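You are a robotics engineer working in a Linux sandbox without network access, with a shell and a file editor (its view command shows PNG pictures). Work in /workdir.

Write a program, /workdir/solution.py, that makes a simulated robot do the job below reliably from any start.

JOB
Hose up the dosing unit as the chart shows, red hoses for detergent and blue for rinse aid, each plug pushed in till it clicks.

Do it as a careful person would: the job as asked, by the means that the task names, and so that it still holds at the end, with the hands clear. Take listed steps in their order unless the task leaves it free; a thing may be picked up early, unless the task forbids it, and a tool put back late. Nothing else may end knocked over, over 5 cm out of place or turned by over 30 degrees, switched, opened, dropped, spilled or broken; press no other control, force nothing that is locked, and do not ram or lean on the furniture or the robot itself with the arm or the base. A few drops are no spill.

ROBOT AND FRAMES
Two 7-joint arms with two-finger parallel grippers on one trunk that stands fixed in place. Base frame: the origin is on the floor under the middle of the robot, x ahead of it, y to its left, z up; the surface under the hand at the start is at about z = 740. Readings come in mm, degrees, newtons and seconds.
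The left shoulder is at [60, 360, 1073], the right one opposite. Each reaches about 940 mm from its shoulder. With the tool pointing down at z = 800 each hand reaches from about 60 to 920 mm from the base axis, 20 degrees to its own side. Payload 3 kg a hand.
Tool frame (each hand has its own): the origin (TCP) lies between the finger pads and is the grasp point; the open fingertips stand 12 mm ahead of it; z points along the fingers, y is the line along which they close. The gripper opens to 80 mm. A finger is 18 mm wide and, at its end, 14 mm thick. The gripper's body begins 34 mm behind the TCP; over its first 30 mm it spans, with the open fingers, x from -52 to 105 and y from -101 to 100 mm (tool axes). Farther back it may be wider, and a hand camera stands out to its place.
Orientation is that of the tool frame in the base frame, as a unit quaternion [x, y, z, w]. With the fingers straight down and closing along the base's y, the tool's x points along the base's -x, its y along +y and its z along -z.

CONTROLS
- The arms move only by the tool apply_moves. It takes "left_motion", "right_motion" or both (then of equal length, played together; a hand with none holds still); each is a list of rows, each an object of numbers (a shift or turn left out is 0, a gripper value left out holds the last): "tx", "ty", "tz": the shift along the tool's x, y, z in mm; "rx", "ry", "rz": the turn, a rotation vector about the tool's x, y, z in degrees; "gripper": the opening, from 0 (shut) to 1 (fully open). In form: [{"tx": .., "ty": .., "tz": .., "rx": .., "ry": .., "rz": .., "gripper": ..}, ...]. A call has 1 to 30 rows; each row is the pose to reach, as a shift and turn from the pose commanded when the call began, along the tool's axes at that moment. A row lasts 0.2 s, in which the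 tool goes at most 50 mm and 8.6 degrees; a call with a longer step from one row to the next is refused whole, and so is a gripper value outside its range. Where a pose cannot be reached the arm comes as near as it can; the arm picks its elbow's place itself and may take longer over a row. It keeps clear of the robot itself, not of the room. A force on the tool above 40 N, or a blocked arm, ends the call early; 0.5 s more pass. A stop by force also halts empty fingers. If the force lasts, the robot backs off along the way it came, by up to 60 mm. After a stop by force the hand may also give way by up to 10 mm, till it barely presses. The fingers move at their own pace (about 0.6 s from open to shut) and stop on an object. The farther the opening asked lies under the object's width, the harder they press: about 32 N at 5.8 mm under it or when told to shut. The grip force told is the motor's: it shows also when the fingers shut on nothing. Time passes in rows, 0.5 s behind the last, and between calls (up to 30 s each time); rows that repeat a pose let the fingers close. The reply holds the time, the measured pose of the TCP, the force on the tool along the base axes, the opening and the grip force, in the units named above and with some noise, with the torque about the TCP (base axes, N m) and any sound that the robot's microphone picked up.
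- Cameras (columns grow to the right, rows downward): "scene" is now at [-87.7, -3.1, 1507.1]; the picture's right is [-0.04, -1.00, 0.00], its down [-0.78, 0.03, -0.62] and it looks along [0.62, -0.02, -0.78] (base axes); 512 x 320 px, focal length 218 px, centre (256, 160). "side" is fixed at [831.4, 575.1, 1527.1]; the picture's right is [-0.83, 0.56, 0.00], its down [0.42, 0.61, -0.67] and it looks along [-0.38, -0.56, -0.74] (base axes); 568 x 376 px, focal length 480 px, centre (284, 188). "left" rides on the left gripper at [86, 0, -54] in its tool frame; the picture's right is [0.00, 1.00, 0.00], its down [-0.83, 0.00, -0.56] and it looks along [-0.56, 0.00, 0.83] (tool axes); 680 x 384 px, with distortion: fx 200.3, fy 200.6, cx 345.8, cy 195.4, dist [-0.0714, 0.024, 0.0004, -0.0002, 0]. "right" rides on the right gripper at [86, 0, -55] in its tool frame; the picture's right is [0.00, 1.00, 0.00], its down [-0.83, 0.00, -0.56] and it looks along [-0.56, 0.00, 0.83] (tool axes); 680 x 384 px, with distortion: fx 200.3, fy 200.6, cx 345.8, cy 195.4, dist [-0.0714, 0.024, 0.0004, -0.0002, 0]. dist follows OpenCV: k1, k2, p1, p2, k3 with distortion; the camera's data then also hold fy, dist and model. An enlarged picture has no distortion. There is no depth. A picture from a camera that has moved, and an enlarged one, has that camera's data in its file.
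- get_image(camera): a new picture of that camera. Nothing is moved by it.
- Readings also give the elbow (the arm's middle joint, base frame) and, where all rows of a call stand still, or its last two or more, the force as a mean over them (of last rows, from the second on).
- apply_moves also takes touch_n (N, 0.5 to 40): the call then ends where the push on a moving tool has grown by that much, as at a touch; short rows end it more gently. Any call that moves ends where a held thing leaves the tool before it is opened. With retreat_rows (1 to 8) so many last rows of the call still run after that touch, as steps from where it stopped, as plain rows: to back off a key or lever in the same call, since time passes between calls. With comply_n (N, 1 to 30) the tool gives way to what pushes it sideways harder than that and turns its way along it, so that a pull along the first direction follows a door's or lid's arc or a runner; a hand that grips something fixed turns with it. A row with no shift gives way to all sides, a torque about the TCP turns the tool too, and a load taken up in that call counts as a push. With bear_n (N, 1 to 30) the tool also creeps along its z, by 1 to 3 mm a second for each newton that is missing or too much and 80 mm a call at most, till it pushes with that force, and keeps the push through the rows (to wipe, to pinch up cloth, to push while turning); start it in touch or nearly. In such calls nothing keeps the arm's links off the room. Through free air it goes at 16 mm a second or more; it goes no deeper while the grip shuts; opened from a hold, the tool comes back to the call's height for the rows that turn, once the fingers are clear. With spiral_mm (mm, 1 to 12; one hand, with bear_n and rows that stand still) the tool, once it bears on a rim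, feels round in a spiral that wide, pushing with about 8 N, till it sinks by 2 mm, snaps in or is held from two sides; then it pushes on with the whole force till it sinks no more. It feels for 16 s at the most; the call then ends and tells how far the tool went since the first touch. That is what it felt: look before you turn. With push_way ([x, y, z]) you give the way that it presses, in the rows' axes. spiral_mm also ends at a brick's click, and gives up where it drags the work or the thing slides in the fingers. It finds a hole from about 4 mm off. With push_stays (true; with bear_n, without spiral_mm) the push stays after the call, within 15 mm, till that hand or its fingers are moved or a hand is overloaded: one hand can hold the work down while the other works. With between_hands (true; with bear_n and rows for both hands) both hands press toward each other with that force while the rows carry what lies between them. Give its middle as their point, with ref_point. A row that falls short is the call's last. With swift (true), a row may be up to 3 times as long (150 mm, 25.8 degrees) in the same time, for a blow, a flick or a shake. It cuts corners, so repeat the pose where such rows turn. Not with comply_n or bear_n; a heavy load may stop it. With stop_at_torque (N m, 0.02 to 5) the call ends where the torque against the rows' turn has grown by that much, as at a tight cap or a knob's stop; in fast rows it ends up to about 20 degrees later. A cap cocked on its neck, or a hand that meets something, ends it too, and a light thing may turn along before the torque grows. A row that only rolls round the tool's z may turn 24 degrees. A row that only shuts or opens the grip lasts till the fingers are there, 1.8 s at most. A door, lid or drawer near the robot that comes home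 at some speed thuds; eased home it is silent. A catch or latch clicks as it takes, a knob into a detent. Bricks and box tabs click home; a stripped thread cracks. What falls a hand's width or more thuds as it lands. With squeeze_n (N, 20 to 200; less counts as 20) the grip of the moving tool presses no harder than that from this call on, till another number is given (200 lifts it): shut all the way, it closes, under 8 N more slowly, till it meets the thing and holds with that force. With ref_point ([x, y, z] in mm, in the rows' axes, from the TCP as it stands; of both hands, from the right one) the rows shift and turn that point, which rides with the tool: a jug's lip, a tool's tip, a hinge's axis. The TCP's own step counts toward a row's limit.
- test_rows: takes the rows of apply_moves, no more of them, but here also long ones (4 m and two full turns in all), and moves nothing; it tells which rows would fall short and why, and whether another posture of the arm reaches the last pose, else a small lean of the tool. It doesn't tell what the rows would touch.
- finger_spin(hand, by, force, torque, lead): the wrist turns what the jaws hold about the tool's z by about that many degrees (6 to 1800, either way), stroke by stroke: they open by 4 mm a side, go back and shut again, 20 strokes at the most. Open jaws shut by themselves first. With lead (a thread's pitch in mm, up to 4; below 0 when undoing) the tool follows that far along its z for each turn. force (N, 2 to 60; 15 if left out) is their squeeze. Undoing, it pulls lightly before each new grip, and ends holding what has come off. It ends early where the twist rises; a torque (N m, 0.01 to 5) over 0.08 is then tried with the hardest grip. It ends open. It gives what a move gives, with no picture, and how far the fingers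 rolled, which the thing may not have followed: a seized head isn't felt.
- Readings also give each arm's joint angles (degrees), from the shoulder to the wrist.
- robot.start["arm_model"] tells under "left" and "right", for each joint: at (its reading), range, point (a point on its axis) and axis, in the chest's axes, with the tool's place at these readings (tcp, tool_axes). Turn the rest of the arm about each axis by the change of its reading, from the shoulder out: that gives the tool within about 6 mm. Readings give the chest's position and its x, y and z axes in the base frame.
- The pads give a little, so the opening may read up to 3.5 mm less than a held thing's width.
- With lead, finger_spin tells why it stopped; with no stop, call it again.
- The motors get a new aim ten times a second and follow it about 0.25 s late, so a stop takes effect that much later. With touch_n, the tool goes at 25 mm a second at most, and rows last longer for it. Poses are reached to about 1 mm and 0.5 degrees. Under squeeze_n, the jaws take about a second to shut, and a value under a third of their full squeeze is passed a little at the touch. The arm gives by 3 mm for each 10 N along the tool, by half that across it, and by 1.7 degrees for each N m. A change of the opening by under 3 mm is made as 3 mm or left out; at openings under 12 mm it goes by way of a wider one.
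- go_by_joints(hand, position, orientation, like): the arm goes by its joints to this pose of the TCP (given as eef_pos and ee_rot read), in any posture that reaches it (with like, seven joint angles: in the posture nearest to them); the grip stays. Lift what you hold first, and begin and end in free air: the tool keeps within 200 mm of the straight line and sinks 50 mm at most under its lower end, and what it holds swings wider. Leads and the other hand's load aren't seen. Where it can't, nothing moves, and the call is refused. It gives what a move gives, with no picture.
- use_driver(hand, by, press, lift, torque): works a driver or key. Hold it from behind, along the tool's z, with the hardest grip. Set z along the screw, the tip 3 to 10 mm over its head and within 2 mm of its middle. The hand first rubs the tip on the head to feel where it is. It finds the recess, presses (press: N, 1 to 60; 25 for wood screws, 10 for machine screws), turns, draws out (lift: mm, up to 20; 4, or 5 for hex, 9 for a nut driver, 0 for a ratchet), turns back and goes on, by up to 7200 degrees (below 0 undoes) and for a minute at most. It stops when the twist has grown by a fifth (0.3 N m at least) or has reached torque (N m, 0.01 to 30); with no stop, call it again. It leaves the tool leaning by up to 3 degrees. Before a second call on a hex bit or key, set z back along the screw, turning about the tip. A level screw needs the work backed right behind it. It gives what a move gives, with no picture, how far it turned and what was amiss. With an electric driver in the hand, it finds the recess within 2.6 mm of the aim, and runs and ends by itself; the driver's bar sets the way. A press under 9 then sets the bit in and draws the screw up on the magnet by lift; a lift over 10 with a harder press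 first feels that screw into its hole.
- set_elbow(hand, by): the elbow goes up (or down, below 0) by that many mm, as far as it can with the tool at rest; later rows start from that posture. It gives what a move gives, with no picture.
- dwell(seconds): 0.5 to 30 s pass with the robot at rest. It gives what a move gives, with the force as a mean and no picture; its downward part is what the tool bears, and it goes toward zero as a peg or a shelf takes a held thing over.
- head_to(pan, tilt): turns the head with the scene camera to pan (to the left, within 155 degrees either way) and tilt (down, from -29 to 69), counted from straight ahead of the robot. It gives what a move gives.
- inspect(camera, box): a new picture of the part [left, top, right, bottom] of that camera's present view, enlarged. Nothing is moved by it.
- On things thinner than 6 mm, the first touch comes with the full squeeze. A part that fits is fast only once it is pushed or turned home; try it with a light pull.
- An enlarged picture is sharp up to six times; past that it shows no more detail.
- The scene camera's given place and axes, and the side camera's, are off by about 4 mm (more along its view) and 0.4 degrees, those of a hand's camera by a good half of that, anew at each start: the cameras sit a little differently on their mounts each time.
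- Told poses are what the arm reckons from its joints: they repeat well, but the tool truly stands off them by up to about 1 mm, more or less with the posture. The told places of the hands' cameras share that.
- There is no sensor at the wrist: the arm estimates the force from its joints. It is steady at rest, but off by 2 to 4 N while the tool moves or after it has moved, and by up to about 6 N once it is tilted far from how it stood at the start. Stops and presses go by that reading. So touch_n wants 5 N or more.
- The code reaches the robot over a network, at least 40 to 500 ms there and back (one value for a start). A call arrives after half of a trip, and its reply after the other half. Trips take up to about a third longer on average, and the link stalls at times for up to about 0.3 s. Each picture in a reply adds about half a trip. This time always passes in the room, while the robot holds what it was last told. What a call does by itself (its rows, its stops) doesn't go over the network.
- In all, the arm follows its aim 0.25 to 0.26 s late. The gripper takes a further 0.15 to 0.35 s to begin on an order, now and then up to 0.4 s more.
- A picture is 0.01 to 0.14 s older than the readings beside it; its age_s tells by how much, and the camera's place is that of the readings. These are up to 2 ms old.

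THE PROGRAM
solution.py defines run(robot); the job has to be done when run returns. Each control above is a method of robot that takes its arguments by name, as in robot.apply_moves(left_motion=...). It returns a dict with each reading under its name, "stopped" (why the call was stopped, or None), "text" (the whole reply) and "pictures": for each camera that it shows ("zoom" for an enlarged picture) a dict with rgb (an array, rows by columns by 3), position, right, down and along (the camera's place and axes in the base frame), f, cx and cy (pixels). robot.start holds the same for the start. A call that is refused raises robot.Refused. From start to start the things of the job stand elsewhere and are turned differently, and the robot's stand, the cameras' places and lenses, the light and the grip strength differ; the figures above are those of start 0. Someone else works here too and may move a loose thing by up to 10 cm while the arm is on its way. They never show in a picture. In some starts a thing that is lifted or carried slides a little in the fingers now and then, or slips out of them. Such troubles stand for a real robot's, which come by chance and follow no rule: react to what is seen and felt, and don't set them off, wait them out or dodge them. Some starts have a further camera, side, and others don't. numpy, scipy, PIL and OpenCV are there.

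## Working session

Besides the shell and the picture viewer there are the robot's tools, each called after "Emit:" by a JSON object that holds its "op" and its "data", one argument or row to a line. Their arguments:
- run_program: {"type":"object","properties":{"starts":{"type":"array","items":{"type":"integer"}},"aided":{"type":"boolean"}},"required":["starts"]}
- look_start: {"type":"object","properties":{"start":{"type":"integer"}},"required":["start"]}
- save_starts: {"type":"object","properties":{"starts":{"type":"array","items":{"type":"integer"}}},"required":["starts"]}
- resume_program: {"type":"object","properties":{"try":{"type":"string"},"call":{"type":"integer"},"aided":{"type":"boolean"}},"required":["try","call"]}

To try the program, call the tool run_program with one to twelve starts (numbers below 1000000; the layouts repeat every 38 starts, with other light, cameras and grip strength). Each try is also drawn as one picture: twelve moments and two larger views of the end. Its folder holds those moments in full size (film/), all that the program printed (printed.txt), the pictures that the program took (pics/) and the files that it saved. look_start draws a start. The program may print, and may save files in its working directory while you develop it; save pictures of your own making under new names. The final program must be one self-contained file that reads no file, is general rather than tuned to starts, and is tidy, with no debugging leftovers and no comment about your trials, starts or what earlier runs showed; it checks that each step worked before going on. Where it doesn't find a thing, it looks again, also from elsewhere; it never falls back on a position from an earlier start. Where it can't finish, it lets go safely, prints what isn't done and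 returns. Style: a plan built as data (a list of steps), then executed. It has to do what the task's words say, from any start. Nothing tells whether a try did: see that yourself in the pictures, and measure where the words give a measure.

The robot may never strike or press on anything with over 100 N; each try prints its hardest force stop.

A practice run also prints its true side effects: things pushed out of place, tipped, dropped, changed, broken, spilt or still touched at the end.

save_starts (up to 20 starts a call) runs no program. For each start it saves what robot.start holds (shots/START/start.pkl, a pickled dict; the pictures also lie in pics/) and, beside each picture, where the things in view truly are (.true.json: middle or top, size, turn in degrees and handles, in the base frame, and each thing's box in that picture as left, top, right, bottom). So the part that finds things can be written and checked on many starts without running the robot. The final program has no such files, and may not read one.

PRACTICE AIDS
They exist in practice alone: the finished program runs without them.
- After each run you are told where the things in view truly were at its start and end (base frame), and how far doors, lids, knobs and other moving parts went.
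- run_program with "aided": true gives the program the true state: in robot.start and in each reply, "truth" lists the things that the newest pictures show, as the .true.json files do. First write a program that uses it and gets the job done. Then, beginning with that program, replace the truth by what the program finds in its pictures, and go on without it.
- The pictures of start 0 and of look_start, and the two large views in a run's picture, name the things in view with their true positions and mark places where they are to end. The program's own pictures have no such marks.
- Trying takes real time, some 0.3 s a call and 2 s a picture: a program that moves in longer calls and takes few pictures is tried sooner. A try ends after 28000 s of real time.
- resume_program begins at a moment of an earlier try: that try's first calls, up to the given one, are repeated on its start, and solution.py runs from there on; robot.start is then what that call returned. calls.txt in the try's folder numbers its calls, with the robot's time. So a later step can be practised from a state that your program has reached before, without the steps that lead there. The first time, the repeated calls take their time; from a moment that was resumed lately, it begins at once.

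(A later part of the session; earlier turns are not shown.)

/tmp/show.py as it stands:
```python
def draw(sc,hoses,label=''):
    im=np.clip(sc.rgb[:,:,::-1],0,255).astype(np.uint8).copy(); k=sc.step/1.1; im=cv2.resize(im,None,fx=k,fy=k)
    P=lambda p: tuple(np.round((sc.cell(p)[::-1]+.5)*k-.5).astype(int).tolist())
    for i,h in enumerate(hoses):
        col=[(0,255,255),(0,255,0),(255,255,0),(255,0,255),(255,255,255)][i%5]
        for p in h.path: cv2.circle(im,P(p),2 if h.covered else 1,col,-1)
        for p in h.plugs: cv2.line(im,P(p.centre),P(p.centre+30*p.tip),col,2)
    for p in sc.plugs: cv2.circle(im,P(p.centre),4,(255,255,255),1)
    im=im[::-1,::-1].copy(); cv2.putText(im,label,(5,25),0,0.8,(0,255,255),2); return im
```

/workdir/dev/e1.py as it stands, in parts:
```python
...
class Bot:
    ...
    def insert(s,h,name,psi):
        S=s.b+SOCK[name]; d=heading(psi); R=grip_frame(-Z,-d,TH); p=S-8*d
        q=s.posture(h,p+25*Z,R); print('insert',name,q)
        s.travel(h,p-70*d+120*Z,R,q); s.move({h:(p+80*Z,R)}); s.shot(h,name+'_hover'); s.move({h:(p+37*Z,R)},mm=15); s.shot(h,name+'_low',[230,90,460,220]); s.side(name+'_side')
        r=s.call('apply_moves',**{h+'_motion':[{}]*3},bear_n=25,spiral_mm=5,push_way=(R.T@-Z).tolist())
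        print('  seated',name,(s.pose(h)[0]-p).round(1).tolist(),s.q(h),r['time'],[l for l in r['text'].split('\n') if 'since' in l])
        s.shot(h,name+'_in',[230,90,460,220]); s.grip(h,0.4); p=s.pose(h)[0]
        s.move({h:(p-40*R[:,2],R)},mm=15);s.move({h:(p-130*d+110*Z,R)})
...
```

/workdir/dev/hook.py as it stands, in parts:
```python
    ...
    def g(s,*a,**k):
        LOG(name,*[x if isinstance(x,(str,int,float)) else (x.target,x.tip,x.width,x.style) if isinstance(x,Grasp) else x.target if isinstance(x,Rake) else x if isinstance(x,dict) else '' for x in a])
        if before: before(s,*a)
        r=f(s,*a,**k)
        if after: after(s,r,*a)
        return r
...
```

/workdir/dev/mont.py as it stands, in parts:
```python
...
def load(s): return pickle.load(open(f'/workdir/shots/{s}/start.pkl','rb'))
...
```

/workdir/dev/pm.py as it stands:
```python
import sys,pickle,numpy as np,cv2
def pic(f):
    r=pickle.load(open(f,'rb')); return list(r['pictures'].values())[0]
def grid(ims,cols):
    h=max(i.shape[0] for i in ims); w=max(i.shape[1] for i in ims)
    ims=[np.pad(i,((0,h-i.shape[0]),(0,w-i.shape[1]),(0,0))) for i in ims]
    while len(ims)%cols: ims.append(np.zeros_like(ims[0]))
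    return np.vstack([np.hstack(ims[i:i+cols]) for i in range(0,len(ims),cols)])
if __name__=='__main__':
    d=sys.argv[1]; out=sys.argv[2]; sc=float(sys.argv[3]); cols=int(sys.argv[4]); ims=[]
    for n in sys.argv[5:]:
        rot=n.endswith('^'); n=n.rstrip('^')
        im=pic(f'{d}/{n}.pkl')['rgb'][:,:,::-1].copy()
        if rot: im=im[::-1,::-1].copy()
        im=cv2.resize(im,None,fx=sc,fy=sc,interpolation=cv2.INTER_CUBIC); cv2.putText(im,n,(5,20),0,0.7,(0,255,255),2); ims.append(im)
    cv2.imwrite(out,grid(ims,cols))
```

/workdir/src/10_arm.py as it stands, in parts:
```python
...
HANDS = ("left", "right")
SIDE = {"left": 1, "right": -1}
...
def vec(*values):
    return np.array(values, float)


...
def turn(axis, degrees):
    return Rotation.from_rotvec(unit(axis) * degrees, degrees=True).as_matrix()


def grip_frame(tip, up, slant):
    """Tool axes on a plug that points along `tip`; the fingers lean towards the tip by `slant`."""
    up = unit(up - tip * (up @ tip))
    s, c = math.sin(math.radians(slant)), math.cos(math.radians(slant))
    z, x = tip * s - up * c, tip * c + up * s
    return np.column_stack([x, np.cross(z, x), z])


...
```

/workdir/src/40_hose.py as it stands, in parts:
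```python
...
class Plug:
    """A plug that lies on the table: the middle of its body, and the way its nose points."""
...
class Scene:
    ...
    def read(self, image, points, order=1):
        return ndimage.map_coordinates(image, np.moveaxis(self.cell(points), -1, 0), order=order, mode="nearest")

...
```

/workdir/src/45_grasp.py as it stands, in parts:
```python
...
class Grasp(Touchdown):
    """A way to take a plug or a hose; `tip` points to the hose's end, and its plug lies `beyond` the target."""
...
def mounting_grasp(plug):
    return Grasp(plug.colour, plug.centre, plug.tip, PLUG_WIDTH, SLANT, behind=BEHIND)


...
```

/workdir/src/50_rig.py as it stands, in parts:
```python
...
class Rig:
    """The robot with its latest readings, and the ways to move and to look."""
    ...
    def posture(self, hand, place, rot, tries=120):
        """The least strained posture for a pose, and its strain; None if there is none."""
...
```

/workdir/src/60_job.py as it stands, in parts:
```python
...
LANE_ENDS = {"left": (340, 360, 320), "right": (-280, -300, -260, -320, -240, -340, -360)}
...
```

```bash
cd /workdir && cat src/50_rig.py src/60_job.py
```

```text
class Trouble(Exception):
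    """A move or a step did not come out as meant."""


class Rig:
    """The robot with its latest readings, and the ways to move and to look."""

    def __init__(self, robot):
        self.robot, self.readings = robot, robot.start
        self.arms = {hand: Arm(robot.start, hand) for hand in HANDS}
        self.mounts = {hand: np.zeros(6) for hand in HANDS}
        self.lenses = {hand: self.lens(hand, robot.start["pictures"][hand]) for hand in HANDS}
        self.wall = -560.0
        self.random = np.random.default_rng(0)

    def lens(self, hand, picture):
        place, rot = self.pose(hand)
        axes = np.array([picture[k] for k in ("right", "down", "along")]) @ rot
        return (np.array(picture["position"]) - place) @ rot, axes, picture["f"], vec(picture["cx"], picture["cy"])

    def pose(self, hand):
        return vec(*self.readings[hand + "_eef_pos"]), Rotation.from_quat(self.readings[hand + "_ee_rot"]).as_matrix()

    def joints(self, hand):
        return vec(*self.readings[hand + "_joint angles"])

    def gap(self, hand):
        return self.readings[hand + "_finger_gap"]

    def call(self, control, **arguments):
        reply = getattr(self.robot, control)(**arguments)
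        if "left_eef_pos" in reply:
            self.readings = reply
        return reply

    def look(self, hand, box):
        picture = self.call("inspect", camera=hand, box=[int(v) for v in box])["pictures"]["zoom"]
        return View(picture, hand, self.pose(hand)[1]).correct(self.mounts[hand])

    def look_at(self, hand, point, radius):
        """An enlarged picture of what lies within about `radius` of a point."""
        (place, rot), (offset, axes, focal, centre) = self.pose(hand), self.lenses[hand]
        local = axes @ ((point - place) @ rot - offset)
        half = np.clip(focal * radius / local[2], 32, 190) * vec(680 / 384, 1)
        middle = np.clip(local[:2] / local[2] * focal + centre, half, vec(680, 384) - half)
        return self.look(hand, [*(middle - half), *(middle + half)])

    def grip(self, hand, opening):
        return self.call("apply_moves", **{hand + "_motion": [{"gripper": opening / 80}] * 2})

    def glide(self, goals, step=30, opening=None, exact=True, **options):
        """Moves each given hand in a straight line to its pose; with options, a stop is the caller's to read."""
        for _ in range(4):
            ways = {}
            for hand, (place, rot) in goals.items():
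                now, axes = self.pose(hand)
                ways[hand] = np.append((place - now) @ axes, Rotation.from_matrix(axes.T @ rot).as_rotvec(degrees=True))
            count = max(1, *(math.ceil(max(np.linalg.norm(w[:3]) / step, np.linalg.norm(w[3:]) / 7)) for w in ways.values()))
            extra = {} if opening is None else {"gripper": opening / 80}
            rows = {hand + "_motion": [dict(zip(("tx", "ty", "tz", "rx", "ry", "rz"), (way * i / count).tolist()), **extra)
                                       for i in range(1, min(count, 30) + 1)] for hand, way in ways.items()}
            reply = self.call("apply_moves", **rows, **options)
            if options:
                return reply
            if reply["stopped"]:
                raise Trouble(reply["stopped"])
            if all(self.has_reached(hand, *goal) for hand, goal in goals.items()) or (not exact and count <= 30):
                return reply
        raise Trouble("an arm fell short of its pose")

    def has_reached(self, hand, place, rot):
        now, axes = self.pose(hand)
        return np.linalg.norm(now - place) < 4 and Rotation.from_matrix(axes.T @ rot).magnitude() < math.radians(2.5)

    def strain(self, hand, q):
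        """How bad each posture is: near a joint's limit, the wall, the table, the trunk or a singularity."""
        arm = self.arms[hand]
        points = arm.forward(q)[2]
        elbow, wrist = points[:, 3], points[:, 5]
        margin = np.minimum(q - arm.low, arm.high - q)
        slack = np.linalg.svd(arm.jacobian(q)[2], compute_uv=False)[:, -1]
        return (4 * np.exp(-margin / vec(10, 10, 10, 3, 10, 10, 10)).sum(1) + 3 * np.exp(-slack / 0.08)
                + np.exp((self.wall + 185 - elbow[:, 1]) / 15) + np.exp((self.wall + 165 - wrist[:, 1]) / 15)
                + np.exp((1200 - elbow[:, 2]) / 60) + np.exp((90 - SIDE[hand] * elbow[:, 1]) / 50)
                + np.linalg.norm(q - vec(10, 10, 0, 135, 0, 55, 0), axis=1) / 200)

    def posture(self, hand, place, rot, tries=120):
        """The least strained posture for a pose, and its strain; None if there is none."""
        arm = self.arms[hand]
        q, reached = arm.inverse(place, rot, arm.home + self.random.normal(size=(tries, 7)) * [40, 30, 40, 20, 90, 30, 90])
        if not reached.any():
            return None, math.inf
        strain = self.strain(hand, q[reached])
        return q[reached][strain.argmin()], strain.min()

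    def route(self, hand, goal, spread):
        """Postures on the way to a goal posture that keep the TCP on the straight line at the least strain."""
        arm, start = self.arms[hand], self.joints(hand)
        ends = arm.forward(np.array([start, goal]))[0]
        legs = math.ceil(max(np.abs(goal - start).max() / 45, np.linalg.norm(ends[1] - ends[0]) / 250, 0.1))
        paths, costs = start[None, None], np.zeros(1)
        for share in np.arange(1, legs + 1) / legs:
            layer = goal[None]
            if share < 1:
                seeds = start + (goal - start) * share + self.random.normal(size=(150, 7)) * spread * self.random.random((150, 1))
                layer, reached = arm.inverse(ends[0] + (ends[1] - ends[0]) * share, None, seeds, 15)
                layer = layer[reached] if reached.any() else layer
            total = costs[:, None] + ((layer[None] - paths[:, -1, None]) ** 2).sum(2) / 2000 + self.strain(hand, layer)
            paths, costs = np.concatenate([paths[total.argmin(0)], layer[:, None]], 1), total.min(0)
        return paths[0, 1:]

    def swing(self, hand, place, rot, like=None):
        """Takes a hand through free air to a pose by the joints, in a good posture or one like the given."""
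        arm = self.arms[hand]
        for spread in (15, 25, 35):
            goal = self.posture(hand, place, rot)[0] if like is None else arm.inverse(place, rot, like)[0][0]
            if goal is None:
                raise Trouble("a pose is out of reach")
            try:
                for q in self.route(hand, goal, spread):
                    tcp, axes = arm.forward(q)[:2]
                    reply = self.call("go_by_joints", hand=hand, position=tcp[0].tolist(), like=q.tolist(),
                                      orientation=Rotation.from_matrix(axes[0]).as_quat().tolist())
                    if reply["stopped"]:
                        raise Trouble(reply["stopped"])
                break
            except self.robot.Refused:
                continue
        if not self.has_reached(hand, place, rot):
            self.glide({hand: (place, rot)})


# Each step joins two sockets with a hose. An end is (hand, socket, the way the hand faces in degrees from straight
# ahead); the outer socket comes first. Of each colour the short hose goes in before the long one.
PLAN = [
    dict(colour="red", ends=[("left", "detergent CAN", -35), ("right", "detergent IN", -10)]),
    dict(colour="blue", ends=[("right", "BOILER", 25), ("left", "rinse OUT", 5)]),
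    dict(colour="blue", ends=[("left", "rinse CAN", -38), ("right", "rinse IN", -10)]),
    dict(colour="red", ends=[("right", "TANK", 35), ("left", "detergent OUT", 5)]),
]
TABLE_BOX = [134, 8, 557, 247]
SEATED = 12.7
PARKING = {"left": 520, "right": -400}
LANE_ENDS = {"left": (340, 360, 320), "right": (-280, -300, -260, -320, -240, -340, -360)}
SPAN = HOSE_LENGTH + 45


def upright(hand):
    return grip_frame(SIDE[hand] * Y, Z, 0)


class Job:
    """Works through the plan, looking at the table anew before each hose."""

    def __init__(self, robot):
        self.rig, self.held = Rig(robot), {}
        self.dosing = self.scene = self.step = self.hose = None

    def table_poses(self, place_of, yaw):
        rot = turn(Z, yaw) @ turn(Y, 15 - abs(yaw) / 4) @ DOWN
        return {hand: (place_of(205 * SIDE[hand] - 25 - 1.6 * yaw), rot) for hand in HANDS}

    def locate_unit(self):
        """Finds the dosing unit, then measures it and the cameras' mounts from three sides."""
        rig = self.rig
        for ahead, left in ((500, -15), (420, -15), (560, 60), (500, -80)):
            rig.glide(self.table_poses(lambda y: vec(ahead, left + y, 1080), 0))
            guess = find_unit([rig.look(hand, TABLE_BOX) for hand in HANDS])
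            if guess is None:
                continue
            views = []
            for yaw in (-50, 50, 0):
                rig.glide(self.table_poses(lambda y: guess.at(-90, y, 1080), yaw))
                views += [rig.look_at(hand, guess.poses[part][0], 120)
                          for hand, part in (("left", "cans"), ("left", "pump"), ("right", "pump"), ("right", "block"))]
            if fit := calibrate(views, guess):
                self.dosing, rig.mounts = fit
                rig.wall = self.dosing.at(0, WALL, 0)[1]
                return
        raise Trouble("the dosing unit was not found")

    def survey(self, yaw=0):
        poses = self.table_poses(lambda y: self.dosing.at(-90, y, 1080), yaw)
        for hand in HANDS:
            self.rig.swing(hand, *poses[hand])
        views = [self.rig.look(hand, TABLE_BOX) for hand in HANDS]
        return Scene(views, self.dosing, self.dosing.at(-345, -600, 0), self.dosing.at(20, 450, 0), 1.5)

    def park(self, hand):
        self.rig.swing(hand, self.dosing.at(-170, PARKING[hand], 1080), turn(Z, -45 * SIDE[hand]) @ DOWN)

    def look_closely(self, hand, grasp):
        """The grasp, corrected by a picture from close above."""
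        view = self.rig.look_at(hand, grasp.target, 60)
        scene = Scene([view], self.dosing, grasp.target - 60, grasp.target + 60, 0.7)
        if grasp.width == PLUG_WIDTH:
            for plug in scene.plugs:
                if plug.colour == grasp.colour and np.linalg.norm(plug.centre - grasp.target) < 15 and plug.tip @ grasp.tip > 0.9:
                    return grasp.moved(plug.centre, plug.tip)
        else:
            points = scene.grid[scene.tints[grasp.colour] > 0.5]
            points = points[np.linalg.norm(points - grasp.target, axis=1) < 12]
            if len(points) > 80:
                return grasp.moved(points.mean(0), grasp.tip)
        raise Trouble("the hose no longer lies where it was seen")

    def come_down(self, hand, grasp):
        """Sets the fingers down as the grasp, or the rake, asks after a close look; gives it as corrected."""
        rig = self.rig
        rig.swing(hand, grasp.place + 170 * Z, grasp.rot)
        rig.glide({hand: (grasp.place + 70 * Z, grasp.rot)}, opening=80)
        grasp = self.look_closely(hand, grasp)
        rig.glide({hand: (grasp.place + 70 * Z, grasp.rot)}, opening=grasp.opening)
        rig.glide({hand: (grasp.place + 20 * Z, grasp.rot)}, step=20)
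        rig.glide({hand: (grasp.place - 4 * Z, grasp.rot)}, step=3, touch_n=7)
        if rig.pose(hand)[0][2] > grasp.place[2] + grasp.leeway:
            raise Trouble("a finger came down on something")
        rig.glide({hand: (grasp.place, grasp.rot)})
        return grasp

    def take(self, hand, grasp):
        grasp = self.come_down(hand, grasp)
        self.rig.grip(hand, 0)
        if not grasp.width - 3.5 < self.rig.gap(hand) < grasp.width + 1.5:
            raise Trouble("the fingers did not shut on the hose as they should")
        self.held[hand] = grasp

    def rake_out(self, hand, rake):
        """Draws a hose away from the unit with the shut fingertips."""
        rake = self.come_down(hand, rake)
        self.rig.glide({hand: (rake.place - 70 * X, rake.rot)}, step=8)
        self.rig.glide({hand: (rake.place - 60 * X + 120 * Z, rake.rot)}, step=20)
        self.rig.grip(hand, 80)

    def let_go(self, hand, way, opening):
        """Opens the fingers a little, draws the hand back and opens them fully."""
        self.held.pop(hand, None)
        self.rig.grip(hand, opening)
        place, rot = self.rig.pose(hand)
        self.rig.glide({hand: (place + way, rot)}, step=20)
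        self.rig.grip(hand, 80)

    def free_spots(self, scene, hose, choices):
        """Of the choices, each some (x, y) about the pump, the one whose spots lie farthest from all else."""
        room = np.minimum(ndimage.distance_transform_edt(scene.relief(hose) <= TABLE) * scene.step, 50)

        def merit(spots):
            points = np.array([self.dosing.at(x, y + along, PLUG_Z) for x, y in spots for along in (-30, 0, 30)])
            return scene.read(room, points).min() - sum(abs(x + 215) for x, _ in spots) / 8

        return [self.dosing.at(x, y, PLUG_Z) for x, y in max(choices, key=merit)]

    def free_lane(self, hand, hose):
        """Where to lay the end that the hand holds, and where the other end will come to lie."""
        depths = range(-270, -179, 10)
        return self.free_spots(self.scene, hose, [((near, y), (far, y - SIDE[hand] * SPAN))
                                                  for y in LANE_ENDS[hand] for near in depths for far in depths])

    def set_down(self, ends):
        """Lowers the held ends onto the table in the given grasps, and lets go."""
        self.rig.glide({hand: (end.place + 25 * Z, end.rot) for hand, end in ends.items()})
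        for hand, end in ends.items():
            self.rig.glide({hand: (end.place + Z, end.rot)}, step=5, touch_n=7)
        for hand, end in ends.items():
            self.let_go(hand, 120 * Z, end.opening)

    def lay_out(self, hand, hose):
        """Lifts the held end till the hose hangs free, and lays the hose down straight along a free lane."""
        rig, grasp = self.rig, self.held[hand]
        near, far = self.free_lane(hand, hose)
        way, length = unit(near - far), SPAN - grasp.beyond
        end = grasp.moved(near - grasp.beyond * way, way)
        self.park(OTHER[hand])
        rig.swing(hand, end.place + length * (0.45 * Z - 0.25 * way), end.rot)
        rig.glide({hand: (end.place + length * (1.02 * Z - 1.02 * way), end.rot)}, exact=False)
        rig.call("dwell", seconds=2)
        for back, up in ((0.8, 0.85), (0.35, 0.4)):
            rig.glide({hand: (end.place + length * (up * Z - back * way), end.rot)})
        self.set_down({hand: end})

    def lay_beside(self, hand, step, hose):
        """Lays the loose end of a hose, whose other end is plugged in, where the step's second hand can take it."""
        (_, name, _), (taker, _, _) = step["ends"]
        along = (self.dosing.socket(name) - self.dosing.at(0, 0, 0))[1]
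        spot, = self.free_spots(self.scene, hose, [((x, along + SIDE[taker] * y),) for x in range(-220, -179, 10) for y in (260, 230, 200)])
        way = unit((spot - self.dosing.socket(name)) * (0.5, 1, 0))
        end = self.held[hand].moved(spot - self.held[hand].beyond * way, way)
        self.rig.swing(hand, end.place + 150 * Z, end.rot)
        self.set_down({hand: end})

    def plug_in(self, hand, name, facing):
        """Pushes the held plug into a socket till it clicks, and lets go of it."""
        rig, way = self.rig, heading(facing + self.dosing.poses["pump"][1])
        rot = grip_frame(-Z, -way, SLANT)
        seat = self.dosing.socket(name) - ABOVE * way + (SEATED + BEHIND) * Z
        rig.swing(hand, seat - 70 * way + 100 * Z, rot, rig.posture(hand, seat, rot)[0])
        rig.glide({hand: (seat + 50 * Z, rot)})
        rig.glide({hand: (seat + 19 * Z, rot)}, step=15)
        reply = rig.call("apply_moves", **{hand + "_motion": [{}] * 3}, bear_n=30, spiral_mm=5, push_way=(rot.T @ -Z).tolist())
        if "snap" not in reply["text"]:
            raise Trouble(f"the plug did not click into {name}")
        self.dosing.plugged.add(name)
        self.let_go(hand, -40 * rot[:, 2], 25)
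        self.park(hand)

    def connect(self, step, hose):
        """Takes a hose by both plugs and pushes them into the step's sockets."""
        rig = self.rig
        for hand, plug in zip(HANDS, sorted(hose.plugs, key=lambda plug: -plug.centre[1])):
            self.take(hand, mounting_grasp(plug))
        rig.glide({hand: (rig.pose(hand)[0] + vec(0, -15 * SIDE[hand], 70), rig.pose(hand)[1]) for hand in HANDS})
        first, socket, _ = step["ends"][0]
        middle = self.dosing.at(-190, 0, 980) * (1, 0, 1) + (self.dosing.socket(socket)[1] - 90 * SIDE[first]) * Y
        rig.glide({hand: (middle + 170 * SIDE[hand] * Y, upright(hand)) for hand in HANDS})
        for end in step["ends"]:
            self.plug_in(*end)

    def finish(self, step, hoses):
        """Goes on with a hose whose first plug is in, while the other lies loose."""
        (_, name, _), (hand, _, _) = step["ends"]
        for hose in hoses:
            plug = hose.plugs[0]
            if hose.colour == step["colour"] and len(hose.plugs) == 1 and np.linalg.norm(plug.centre - self.dosing.socket(name)) < SPAN:
                grasp = mounting_grasp(plug)
                if grasp.fits(self.scene, self.scene.relief(plug)) and self.rig.posture(hand, grasp.place, grasp.rot)[1] < 4:
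                    self.park(OTHER[hand])
                    self.take(hand, grasp)
                    self.lift(hand)
                    return self.plug_in(*step["ends"][1])
                for _, grasp in sorted(carrying_grasps(self.scene, hose), key=lambda way: way[0]):
                    self.park(OTHER[hand])
                    self.take(hand, grasp)
                    self.lift(hand)
                    return self.lay_beside(hand, step, hose)
        raise Trouble("the loose plug cannot be taken")

    def lift(self, hand):
        """Takes a hand up off the table, or up and away from the unit."""
        place, rot = self.rig.pose(hand)
        front = self.dosing.at(-130, 0, 0)[0]
        self.rig.glide({hand: (place + (50 * Z if place[2] < 900 else 0), rot)}, step=20, exact=False)
        if place[0] > front:
            self.rig.glide({hand: (vec(front, place[1], max(place[2] + 50, 900)), rot)}, exact=False)

    def is_ready(self, hose):
        if hose.covered or len(hose.plugs) < 2:
            return False
        left, right = sorted(hose.plugs, key=lambda plug: -plug.centre[1])
        return (left.centre[1] - right.centre[1] > 485 and min(left.tip[1], -right.tip[1]) > 0.8
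                and all(mounting_grasp(plug).fits(self.scene, self.scene.relief(plug)) for plug in hose.plugs))

    def advance(self):
        """Does the most useful next thing: connects a hose, or lays one ready for that."""
        scene = self.scene = self.survey()
        steps, hoses = self.open_steps(), scene.find_hoses()
        self.step = self.hose = None
        for step in steps:
            if step["ends"][0][1] in self.dosing.plugged:
                self.step = step
                return self.finish(step, hoses)
        first = {step["colour"]: step for step in reversed(steps)}
        hoses = sorted((hose for hose in hoses if hose.colour in first), key=lambda hose: steps.index(first[hose.colour]))
        for hose in hoses:
            if self.is_ready(hose):
                self.step, self.hose = first[hose.colour], hose
                return self.connect(self.step, hose)
        ways = []
        for hose in hoses:
            burden = 10 * hose.covered + (hose.path[:, 0].mean() - scene.grid[0, 0, 0]) / 30
            ways += [(burden + cost, hose, grasp) for cost, grasp in carrying_grasps(scene, hose)]
            ways += [(burden + cost + 14, hose, rake) for cost, rake in rakes(scene, hose) if rake.target[0] > self.dosing.at(-130, 0, 0)[0]]
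        if not ways:
            raise Trouble("no hose can be taken")
        _, self.hose, grasp = min(ways, key=lambda way: way[0])
        hand = "left" if grasp.target[1] > self.dosing.at(0, 0, 0)[1] else "right"
        self.park(OTHER[hand])
        if isinstance(grasp, Rake):
            return self.rake_out(hand, grasp)
        self.take(hand, grasp)
        self.lift(hand)
        self.lay_out(hand, self.hose)

    def recover(self):
        """After trouble: puts down what the hands still hold, and leaves them open and clear."""
        rig = self.rig
        rig.call("dwell", seconds=1)
        for hand in HANDS:
            if hand not in self.held or rig.gap(hand) < 2:
                self.held.pop(hand, None)
                rig.grip(hand, max(rig.gap(hand), 25))
            self.lift(hand)
        for hand in HANDS:
            if hand not in self.held:
                rig.grip(hand, 80)
                self.park(hand)
        if len(self.held) == 2:
            ends = dict(zip(("right", "left"), self.free_lane("right", self.hose)))
            middle = (ends["left"] + ends["right"]) / 2
            for hand in HANDS:
                rig.swing(hand, middle + 170 * SIDE[hand] * Y + 230 * Z, upright(hand))
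            self.set_down({hand: self.held[hand].moved(ends[hand] - 8 * SIDE[hand] * Y, unit(ends[hand] - middle)) for hand in HANDS})
        for hand in list(self.held):
            if self.step and self.step["ends"][0][1] in self.dosing.plugged:
                self.lay_beside(hand, self.step, self.hose)
            else:
                self.lay_out(hand, self.hose)

    def open_steps(self):
        return [step for step in PLAN if any(name not in self.dosing.plugged for _, name, _ in step["ends"])]


def run(robot):
    job = Job(robot)
    job.locate_unit()
    troubled = False
    for _ in range(16):
        try:
            if troubled:
                job.recover()
            troubled = False
            if job.open_steps():
                job.advance()
        except Trouble as trouble:
            print("Trouble:", str(trouble)[:70])
            troubled = True
    job.survey()
    print("open", len(job.open_steps()))
```

```bash
cd /workdir && cat mk.sh dev/hook.py dev/show.py dev/x1.py dev/v4.py dev/lib.py dev/ev.sh dev/mj.py; ls; ls runs | tail -50 | tr '\n' ' '
```

```text
#!/bin/bash
cd /workdir; python - <<'P'
import glob
print(end='',file=open('solution.py','w'))
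open('solution.py','w').write('\n\n\n'.join(open(f).read().strip('\n') for f in sorted(glob.glob('src/*.py')))+'\n')
P
if [ "$1" != final ]; then (echo; cat dev/show.py dev/hook.py "$@") >> solution.py; fi
python -m py_compile solution.py


# ---- dev instrumentation
import pickle, traceback
np.set_printoptions(precision=1,suppress=True,linewidth=200)
_log=open('log.txt','w'); _n=[0]; _calls=[0]
def LOG(*a): print(*a,file=_log,flush=True)
def _save(name,rgb,flip=False):
    _n[0]+=1; im=np.clip(rgb[:,:,::-1],0,255).astype(np.uint8)
    cv2.imwrite('d%02d_%s.jpg'%(_n[0],name.replace(' ','_')),im[::-1,::-1] if flip else im)
_call=Rig.call
def _logged(s,control,**k):
    _calls[0]+=1
    try: r=_call(s,control,**k)
    except s.robot.Refused as e: LOG('  #%d REFUSED'%_calls[0],control,str(e)[:200]); raise
    if control in('inspect','get_image'): return r
    hs=[h for h in HANDS if h+'_motion' in k or k.get('hand')==h]
    LOG('  #%d %.0fs'%(_calls[0],r['time']),control[:5],*['%s %s q%s g%.1f F%s'%(h[0],s.pose(h)[0],s.joints(h).astype(int),s.gap(h),vec(*r[h+'_force']).astype(int)) for h in hs],[x for x in k if x in('touch_n','bear_n')] or '',(r['stopped'] or '')[:110],*[l for l in r['text'].split('\n') if 'heard' in l or 'since' in l or 'short' in l])
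    return r
Rig.call=_logged
def _wrap(cls,name,before=None,after=None):
    f=getattr(cls,name)
    def g(s,*a,**k):
        LOG(name,*[x if isinstance(x,(str,int,float)) else (x.target,x.tip,x.width,x.style) if isinstance(x,Grasp) else x.target if isinstance(x,Rake) else x if isinstance(x,dict) else '' for x in a])
        if before: before(s,*a)
        r=f(s,*a,**k)
        if after: after(s,r,*a)
        return r
    setattr(cls,name,g)
def _side(s,name):
    if 'side' in s.rig.robot.start['pictures']:
        c=s.rig.robot.start['pictures']['side']; Q=(s.dosing.at(-90,0,850)-c['position']); u=c['cx']+c['f']*(Q@c['right'])/(Q@c['along']); v=c['cy']+c['f']*(Q@c['down'])/(Q@c['along'])
        l=int(np.clip(u-200,0,568-400)); t=int(np.clip(v-135,0,376-265))
        _save(name,s.rig.call('inspect',camera='side',box=[l,t,l+400,t+265])['pictures']['zoom']['rgb'])
    else: _save(name,s.rig.call('inspect',camera='scene',box=[130,50,400,219])['pictures']['zoom']['rgb'])
def _surveyed(s,sc,*a):
    H=sc.find_hoses(); _n[0]+=1; cv2.imwrite('d%02d_top.jpg'%_n[0],draw(sc,H))
    pickle.dump(([dict(v.__dict__,rgb=np.clip(v.rgb,0,255).astype(np.uint8)) for v in sc.views],s.dosing.poses,s.dosing.plugged),open('s%02d.pkl'%_n[0],'wb'))
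    LOG('   hoses',[(h.colour,int(h.covered),[(p.centre-s.dosing.at(0,0,0))[:2].round().tolist()+[round(p.angle)] for p in h.plugs]) for h in H])
_wrap(Job,'survey',after=_surveyed)
_wrap(Job,'locate_unit',after=lambda s,r:LOG({k:(v[0],round(v[1],2)) for k,v in s.dosing.poses.items()},s.rig.mounts))
_wrap(Job,'look_closely',after=lambda s,r,h,g:LOG('   corrected',r.target-g.target,r.tip))
for _k in('take','lay_out','plug_in','connect','let_go','park','rake_out','lay_beside','finish','recover'): _wrap(Job,_k)
_run=run
def run(robot):
    try: _run(robot)
    except Exception as e:
        LOG(traceback.format_exc()); print('EXC',repr(e)[:150])
def draw(sc,hoses,label='',crossings=(),move=None):
    im=np.clip(sc.rgb[:,:,::-1],0,255).astype(np.uint8).copy(); k=sc.step/1.1; im=cv2.resize(im,None,fx=k,fy=k)
    P=lambda p: tuple(np.round((sc.cell(p)[::-1]+.5)*k-.5).astype(int).tolist())
    cols=[(0,255,255),(0,255,0),(255,255,0),(255,0,255),(255,255,255)]*3
    for h,col in zip(hoses,cols):
        for p in h.line[::2]: cv2.circle(im,P(p),1,col,-1)
        for p in h.plugs: cv2.line(im,P(p.centre),P(p.centre+30*p.tip),col,2)
    for c in crossings: cv2.circle(im,P(c.point),9,cols[hoses.index(c.top)],2)
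    if move is not None:
        cv2.drawMarker(im,P(move.grasp.target),(0,165,255),1,22,2)
        if move.end: cv2.arrowedLine(im,P(move.end.target-525*move.end.tip if move.pivot is None else move.pivot),P(move.end.target),(0,165,255),2,tipLength=.03)
    im=im[::-1,::-1].copy(); cv2.putText(im,label,(5,25),0,0.8,(0,255,255),2); return im
_g=Rig.glide
def _gl(s,goals,*a,**k):
    r=_g(s,goals,*a,**k)
    j=_J[0]
    if j is not None and j.held and not k and not a:
        import inspect as _i
        who=_i.stack()[1].function
        if who in('plug_in','connect') and len(goals)==(1 if who=='plug_in' else 2) and (who=='plug_in' or s.pose('left')[0][2]<900):
            for h in goals:
                p=s.call('inspect',camera=h,box=[265,195,425,335])['pictures']['zoom']; _save(who+h,p['rgb']); pickle.dump((p,s.pose(h),s.mounts[h],j.held[h].colour),open('h%02d.pkl'%_n[0],'wb'))
    return r
Rig.glide=_gl
_J=[None]
_wrap(Job,'advance',before=lambda s,*a:_J.__setitem__(0,s))
_wrap(Job,'recover',before=lambda s:_side(s,'trouble'))
exec(open('dev/lib.py').read()); exec(open('dev/show.py').read())
SH={'left':vec(60,360,1073),'right':vec(60,-360,1073)}; ims={}
for s,vs,po in pickle.load(open('dev/D.pkl','rb')):
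    if str(s) not in sys.argv[1:]: continue
    vs=[mk(v) for v in vs]; u=Unit(po); sc=Scene(vs,u,u.at(-345,-600,0),u.at(20,450,0),1.5); H=sc.find_hoses(); t=time.time(); C=[]; info=[]
    for a,b in itertools.combinations(H,2):
        for p in meetings(a,b):
            f=Scene(vs,u,p-45,p+45,0.6); da,db=f.dimming(a,p),f.dimming(b,p); C.append(Crossing(*((a,b) if da<db else (b,a)),p)); info.append('%.2f/%.2f'%(da,db))
    while True:
        T=Table(sc,H,C,SH); r=[h for h in H if T.is_ready(h)]
        if not r: break
        H=[h for h in H if h is not r[0]]; C=[c for c in C if c.top is not r[0]]
        for v in vs: pass
        m=cKDTree(resample(r[0].whole,2)[:,:2]).query(sc.grid.reshape(-1,3)[:,:2])[0].reshape(sc.unseen.shape)<5
        for p in r[0].plugs: m|=np.linalg.norm(sc.grid-p.centre,axis=2)<22; sc.plugs.remove(p)
        for k in sc.tints: sc.tints[k][m]=0
        sc.rgb[m]=90
    M=sorted(T.moves(),key=lambda m:m.cost)
    print(s,len(H),info,'now %.1f'%T.disorder(H,C),['%.1f%s'%(m.cost,'R' if m.end is None else 'H' if m.pivot is None else 'S') for m in M[:5]],M and (M[0].hand,getattr(M[0].grasp,'style','')),'%.1fs'%(time.time()-t))
    ims[s]=cv2.resize(draw(sc,H,str(s),C,M[0] if M else None),None,fx=.66,fy=.66,interpolation=cv2.INTER_AREA)
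cv2.imwrite('view/a.png',grid(list(ims.values()),3))
import sys,pickle,glob,time; sys.path.insert(0,'/workdir/dev')
for f in sorted(glob.glob('/workdir/src/*.py')): exec(compile(open(f).read(),f,'exec'))
from pm import grid
np.set_printoptions(precision=1,suppress=True,linewidth=200)
def mk(d):
    v=View.__new__(View); v.__dict__.update(d); v.rgb=v.rgb.astype(np.float32); return v
def bgr(v): return np.clip(v[::-1,::-1,::-1],0,255).astype(np.uint8).copy()
#!/bin/bash
# events of a run
for d in "$@"; do echo "== $d"; grep -E "^(take|lay_|rake|connect|finish|recover|plug_in|unplug|shift)|stopped in|REFUSED|short|heard: [^s]" /workdir/runs/$d/log.txt | grep -v -E "changed by as much|bears again.*snap" | sed -E 's/array//g; s/ +/ /g; s/\{.*\}//; s/out of reach, approached as far as the arm can//' | cut -c1-${W:-230}; done
import sys,glob,cv2; sys.path.insert(0,'/workdir/dev'); from pm import grid
d,w,cols=sys.argv[1],int(sys.argv[2]),int(sys.argv[3]); fs=sorted(f for p in sys.argv[4:] for f in glob.glob(f'/workdir/runs/{d}/{p}')); ims=[]
for f in fs:
    im=cv2.imread(f); im=cv2.resize(im,(w,im.shape[0]*w//im.shape[1]),interpolation=cv2.INTER_AREA); cv2.putText(im,f.split('/')[-2][4:]+' '+f.split('/')[-1][:-4] if '*' in d else f.split('/')[-1][:-4],(4,16),0,0.5,(0,255,255),1); ims.append(im)
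cv2.imwrite('/workdir/view/a.png',grid(ims,cols)); print(len(ims))
__pycache__
dev
mk.sh
pics
runs
shots
solution.py
src
start0
view
003_start0 004_start0 005_start0 005_start1 005_start3 006_start0 006_start1 006_start10 006_start11 006_start2 006_start3 006_start4 006_start5 006_start6 006_start7 006_start8 006_start9 007_start9 008_start9 009_start9 010_start9 011_start12 011_start13 011_start14 011_start15 011_start16 011_start17 012_start14 012_start8 013_start0 013_start1 013_start10 013_start12 013_start2 013_start3 013_start4 013_start5 014_start18 014_start19 014_start20 014_start21 014_start22 014_start23 014_start24 014_start25 014_start26 014_start27 
```

View /workdir/start0/pics/000_scene.png

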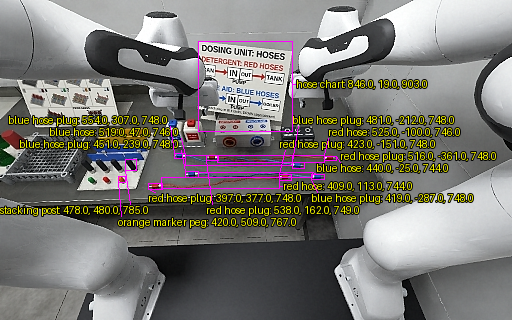

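View /workdir/view/a.png

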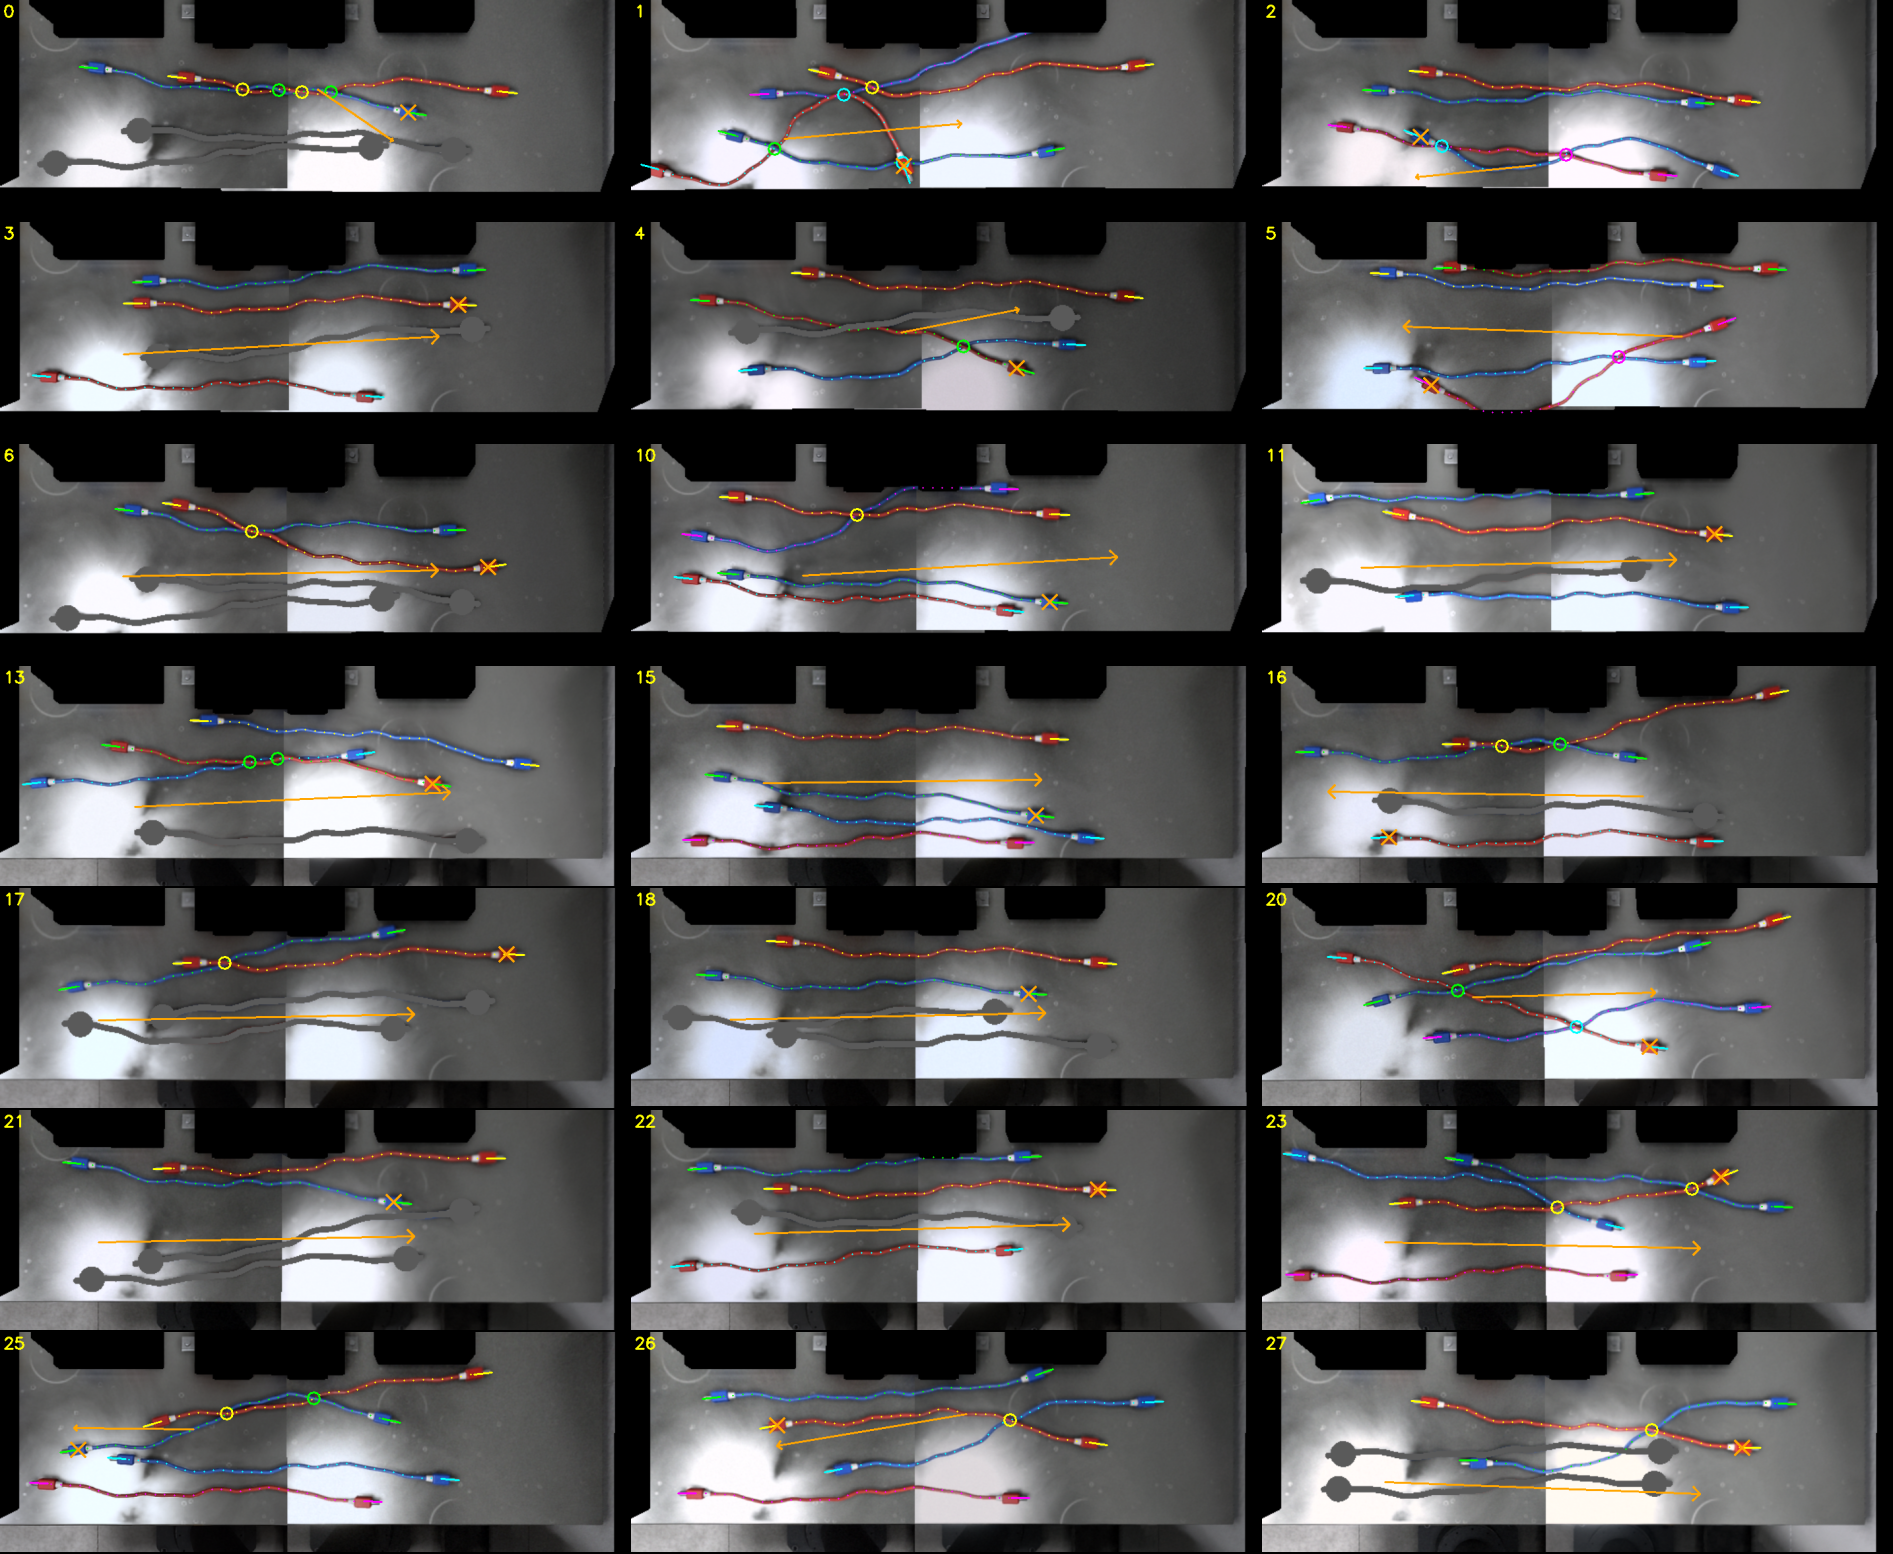

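```bash
cd /workdir && ls shots | tr '\n' ' ' && cat > dev/k2.py <<'E'
exec(open('dev/lib.py').read())
st=pickle.load(open('shots/0/start.pkl','rb'))
class R: start=st
rig=Rig(R); print(rig.arms['left'].points[:2],rig.arms['left'].low,rig.arms['left'].high)
SH={'left':vec(60,360,1073),'right':vec(60,-360,1073)}
print([ (s,po['pump'][0][:2].round().tolist(),round(po['pump'][1])) for s,vs,po in pickle.load(open('dev/D.pkl','rb'))][:12])
for kind in ('mount','down'):
  for hand,y in (('left',400),('left',330),('right',-300),('right',-200)):
    out=[]
    for x in (260,280,300,320,340,370,400):
        p=Plug('red',x,y,90*SIDE[hand]); g=mounting_grasp(p) if kind=='mount' else Grasp('red',p.centre,p.tip,17)
        d=np.linalg.norm(g.place+50*Z-210*g.rot[:,2]-SH[hand])
        out.append('%d:%d(%.1f,%.1f)'%(x,d,rig.posture(hand,g.place,g.rot)[1],rig.posture(hand,g.place+70*Z,g.rot)[1]))
    print(kind,hand,y,*out)
for hand in HANDS:
  for yo in (-40,40):
    for lean in (0,15,30,45):
        rot=turn(X,-SIDE[hand]*lean)@grip_frame(SIDE[hand]*Y,Z,0); y=yo+LANE_ENDS[hand][0]-SIDE[hand]*525
        print(hand,yo,lean,'%.1f'%rig.posture(hand,vec(410,y,748+535),rot)[1],end=' | ')
    print()
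E
python dev/k2.py; python - <<'E'
import cv2,glob,pickle,numpy as np,sys
sys.path.insert(0,'/workdir/dev'); from pm import grid
ims=[]
for s in range(38):
    try: st=pickle.load(open(f'/workdir/shots/{s}/start.pkl','rb'))
    except: continue
    ims.append(cv2.resize(st['pictures']['scene']['rgb'][30:160,150:340,::-1].copy(),None,fx=1.2,fy=1.2,interpolation=cv2.INTER_CUBIC))
cv2.imwrite('/workdir/view/a.png',grid(ims,8))
E
```

```text
0 1 10 11 12 13 14 15 16 17 18 19 2 20 21 22 23 24 25 26 27 28 29 3 30 31 32 33 34 35 36 37 4 5 6 7 8 9 [[  60.1  360.  1073. ]
 [  60.1  360.  1073. ]] [-164.  -99. -164.    6. -164.  -33. -209.] [164.  99. 164. 174. 164. 179. 119.]
[(0, [650.0, 20.0], 0), (1, [548.0, -31.0], 0), (2, [597.0, -31.0], 0), (3, [549.0, 19.0], 0), (4, [647.0, -79.0], 0), (5, [547.0, 22.0], 0), (6, [598.0, -29.0], 0), (7, [549.0, -32.0], 0), (8, [648.0, -31.0], 0), (9, [545.0, 19.0], 0), (10, [550.0, 19.0], 0), (11, [545.0, -30.0], 0)]
mount left 400 260:256(1.4,inf) 280:272(0.9,7.9) 300:288(0.7,2.2) 320:305(0.6,1.2) 340:322(0.6,0.7) 370:348(0.5,0.5) 400:375(0.5,0.4)
mount left 330 260:293(0.8,2.1) 280:307(0.6,1.5) 300:322(0.5,0.8) 320:337(0.5,0.6) 340:353(0.5,0.5) 370:377(0.5,0.4) 400:402(0.5,0.4)
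mount right -300 260:313(0.6,1.4) 280:326(0.5,0.8) 300:340(0.5,0.6) 320:354(0.5,0.5) 340:369(0.5,0.4) 370:392(0.5,0.4) 400:416(0.5,0.4)
mount right -200 260:388(0.4,0.3) 280:399(0.4,0.3) 300:410(0.4,0.3) 320:422(0.4,0.3) 340:435(0.5,0.3) 370:454(0.5,0.4) 400:475(0.5,0.4)
down left 400 260:212(1.8,3.6) 280:231(1.6,3.2) 300:250(1.4,3.0) 320:269(1.3,3.0) 340:289(1.4,1.8) 370:318(1.1,1.2) 400:347(1.1,1.1)
down left 330 260:210(1.8,3.5) 280:229(1.6,3.3) 300:249(1.8,3.2) 320:268(1.7,3.6) 340:287(1.2,1.8) 370:317(1.1,1.2) 400:346(1.1,1.1)
down right -300 260:217(2.2,3.3) 280:235(2.1,3.9) 300:254(1.9,4.3) 320:273(2.0,3.4) 340:292(2.4,2.3) 370:321(1.5,2.6) 400:350(1.2,1.3)
down right -200 260:262(1.7,3.5) 280:278(1.7,4.2) 300:294(1.7,1.9) 320:311(1.7,2.0) 340:327(1.3,1.5) 370:353(1.0,1.1) 400:380(0.9,0.8)
left -40 0 inf | left -40 15 0.7 | left -40 30 0.5 | left -40 45 0.5 | 
left 40 0 0.7 | left 40 15 0.5 | left 40 30 0.4 | left 40 45 0.5 | 
right -40 0 1.7 | right -40 15 0.6 | right -40 30 0.5 | right -40 45 0.5 | 
right 40 0 inf | right 40 15 2.6 | right 40 30 0.7 | right 40 45 0.6 | 
```

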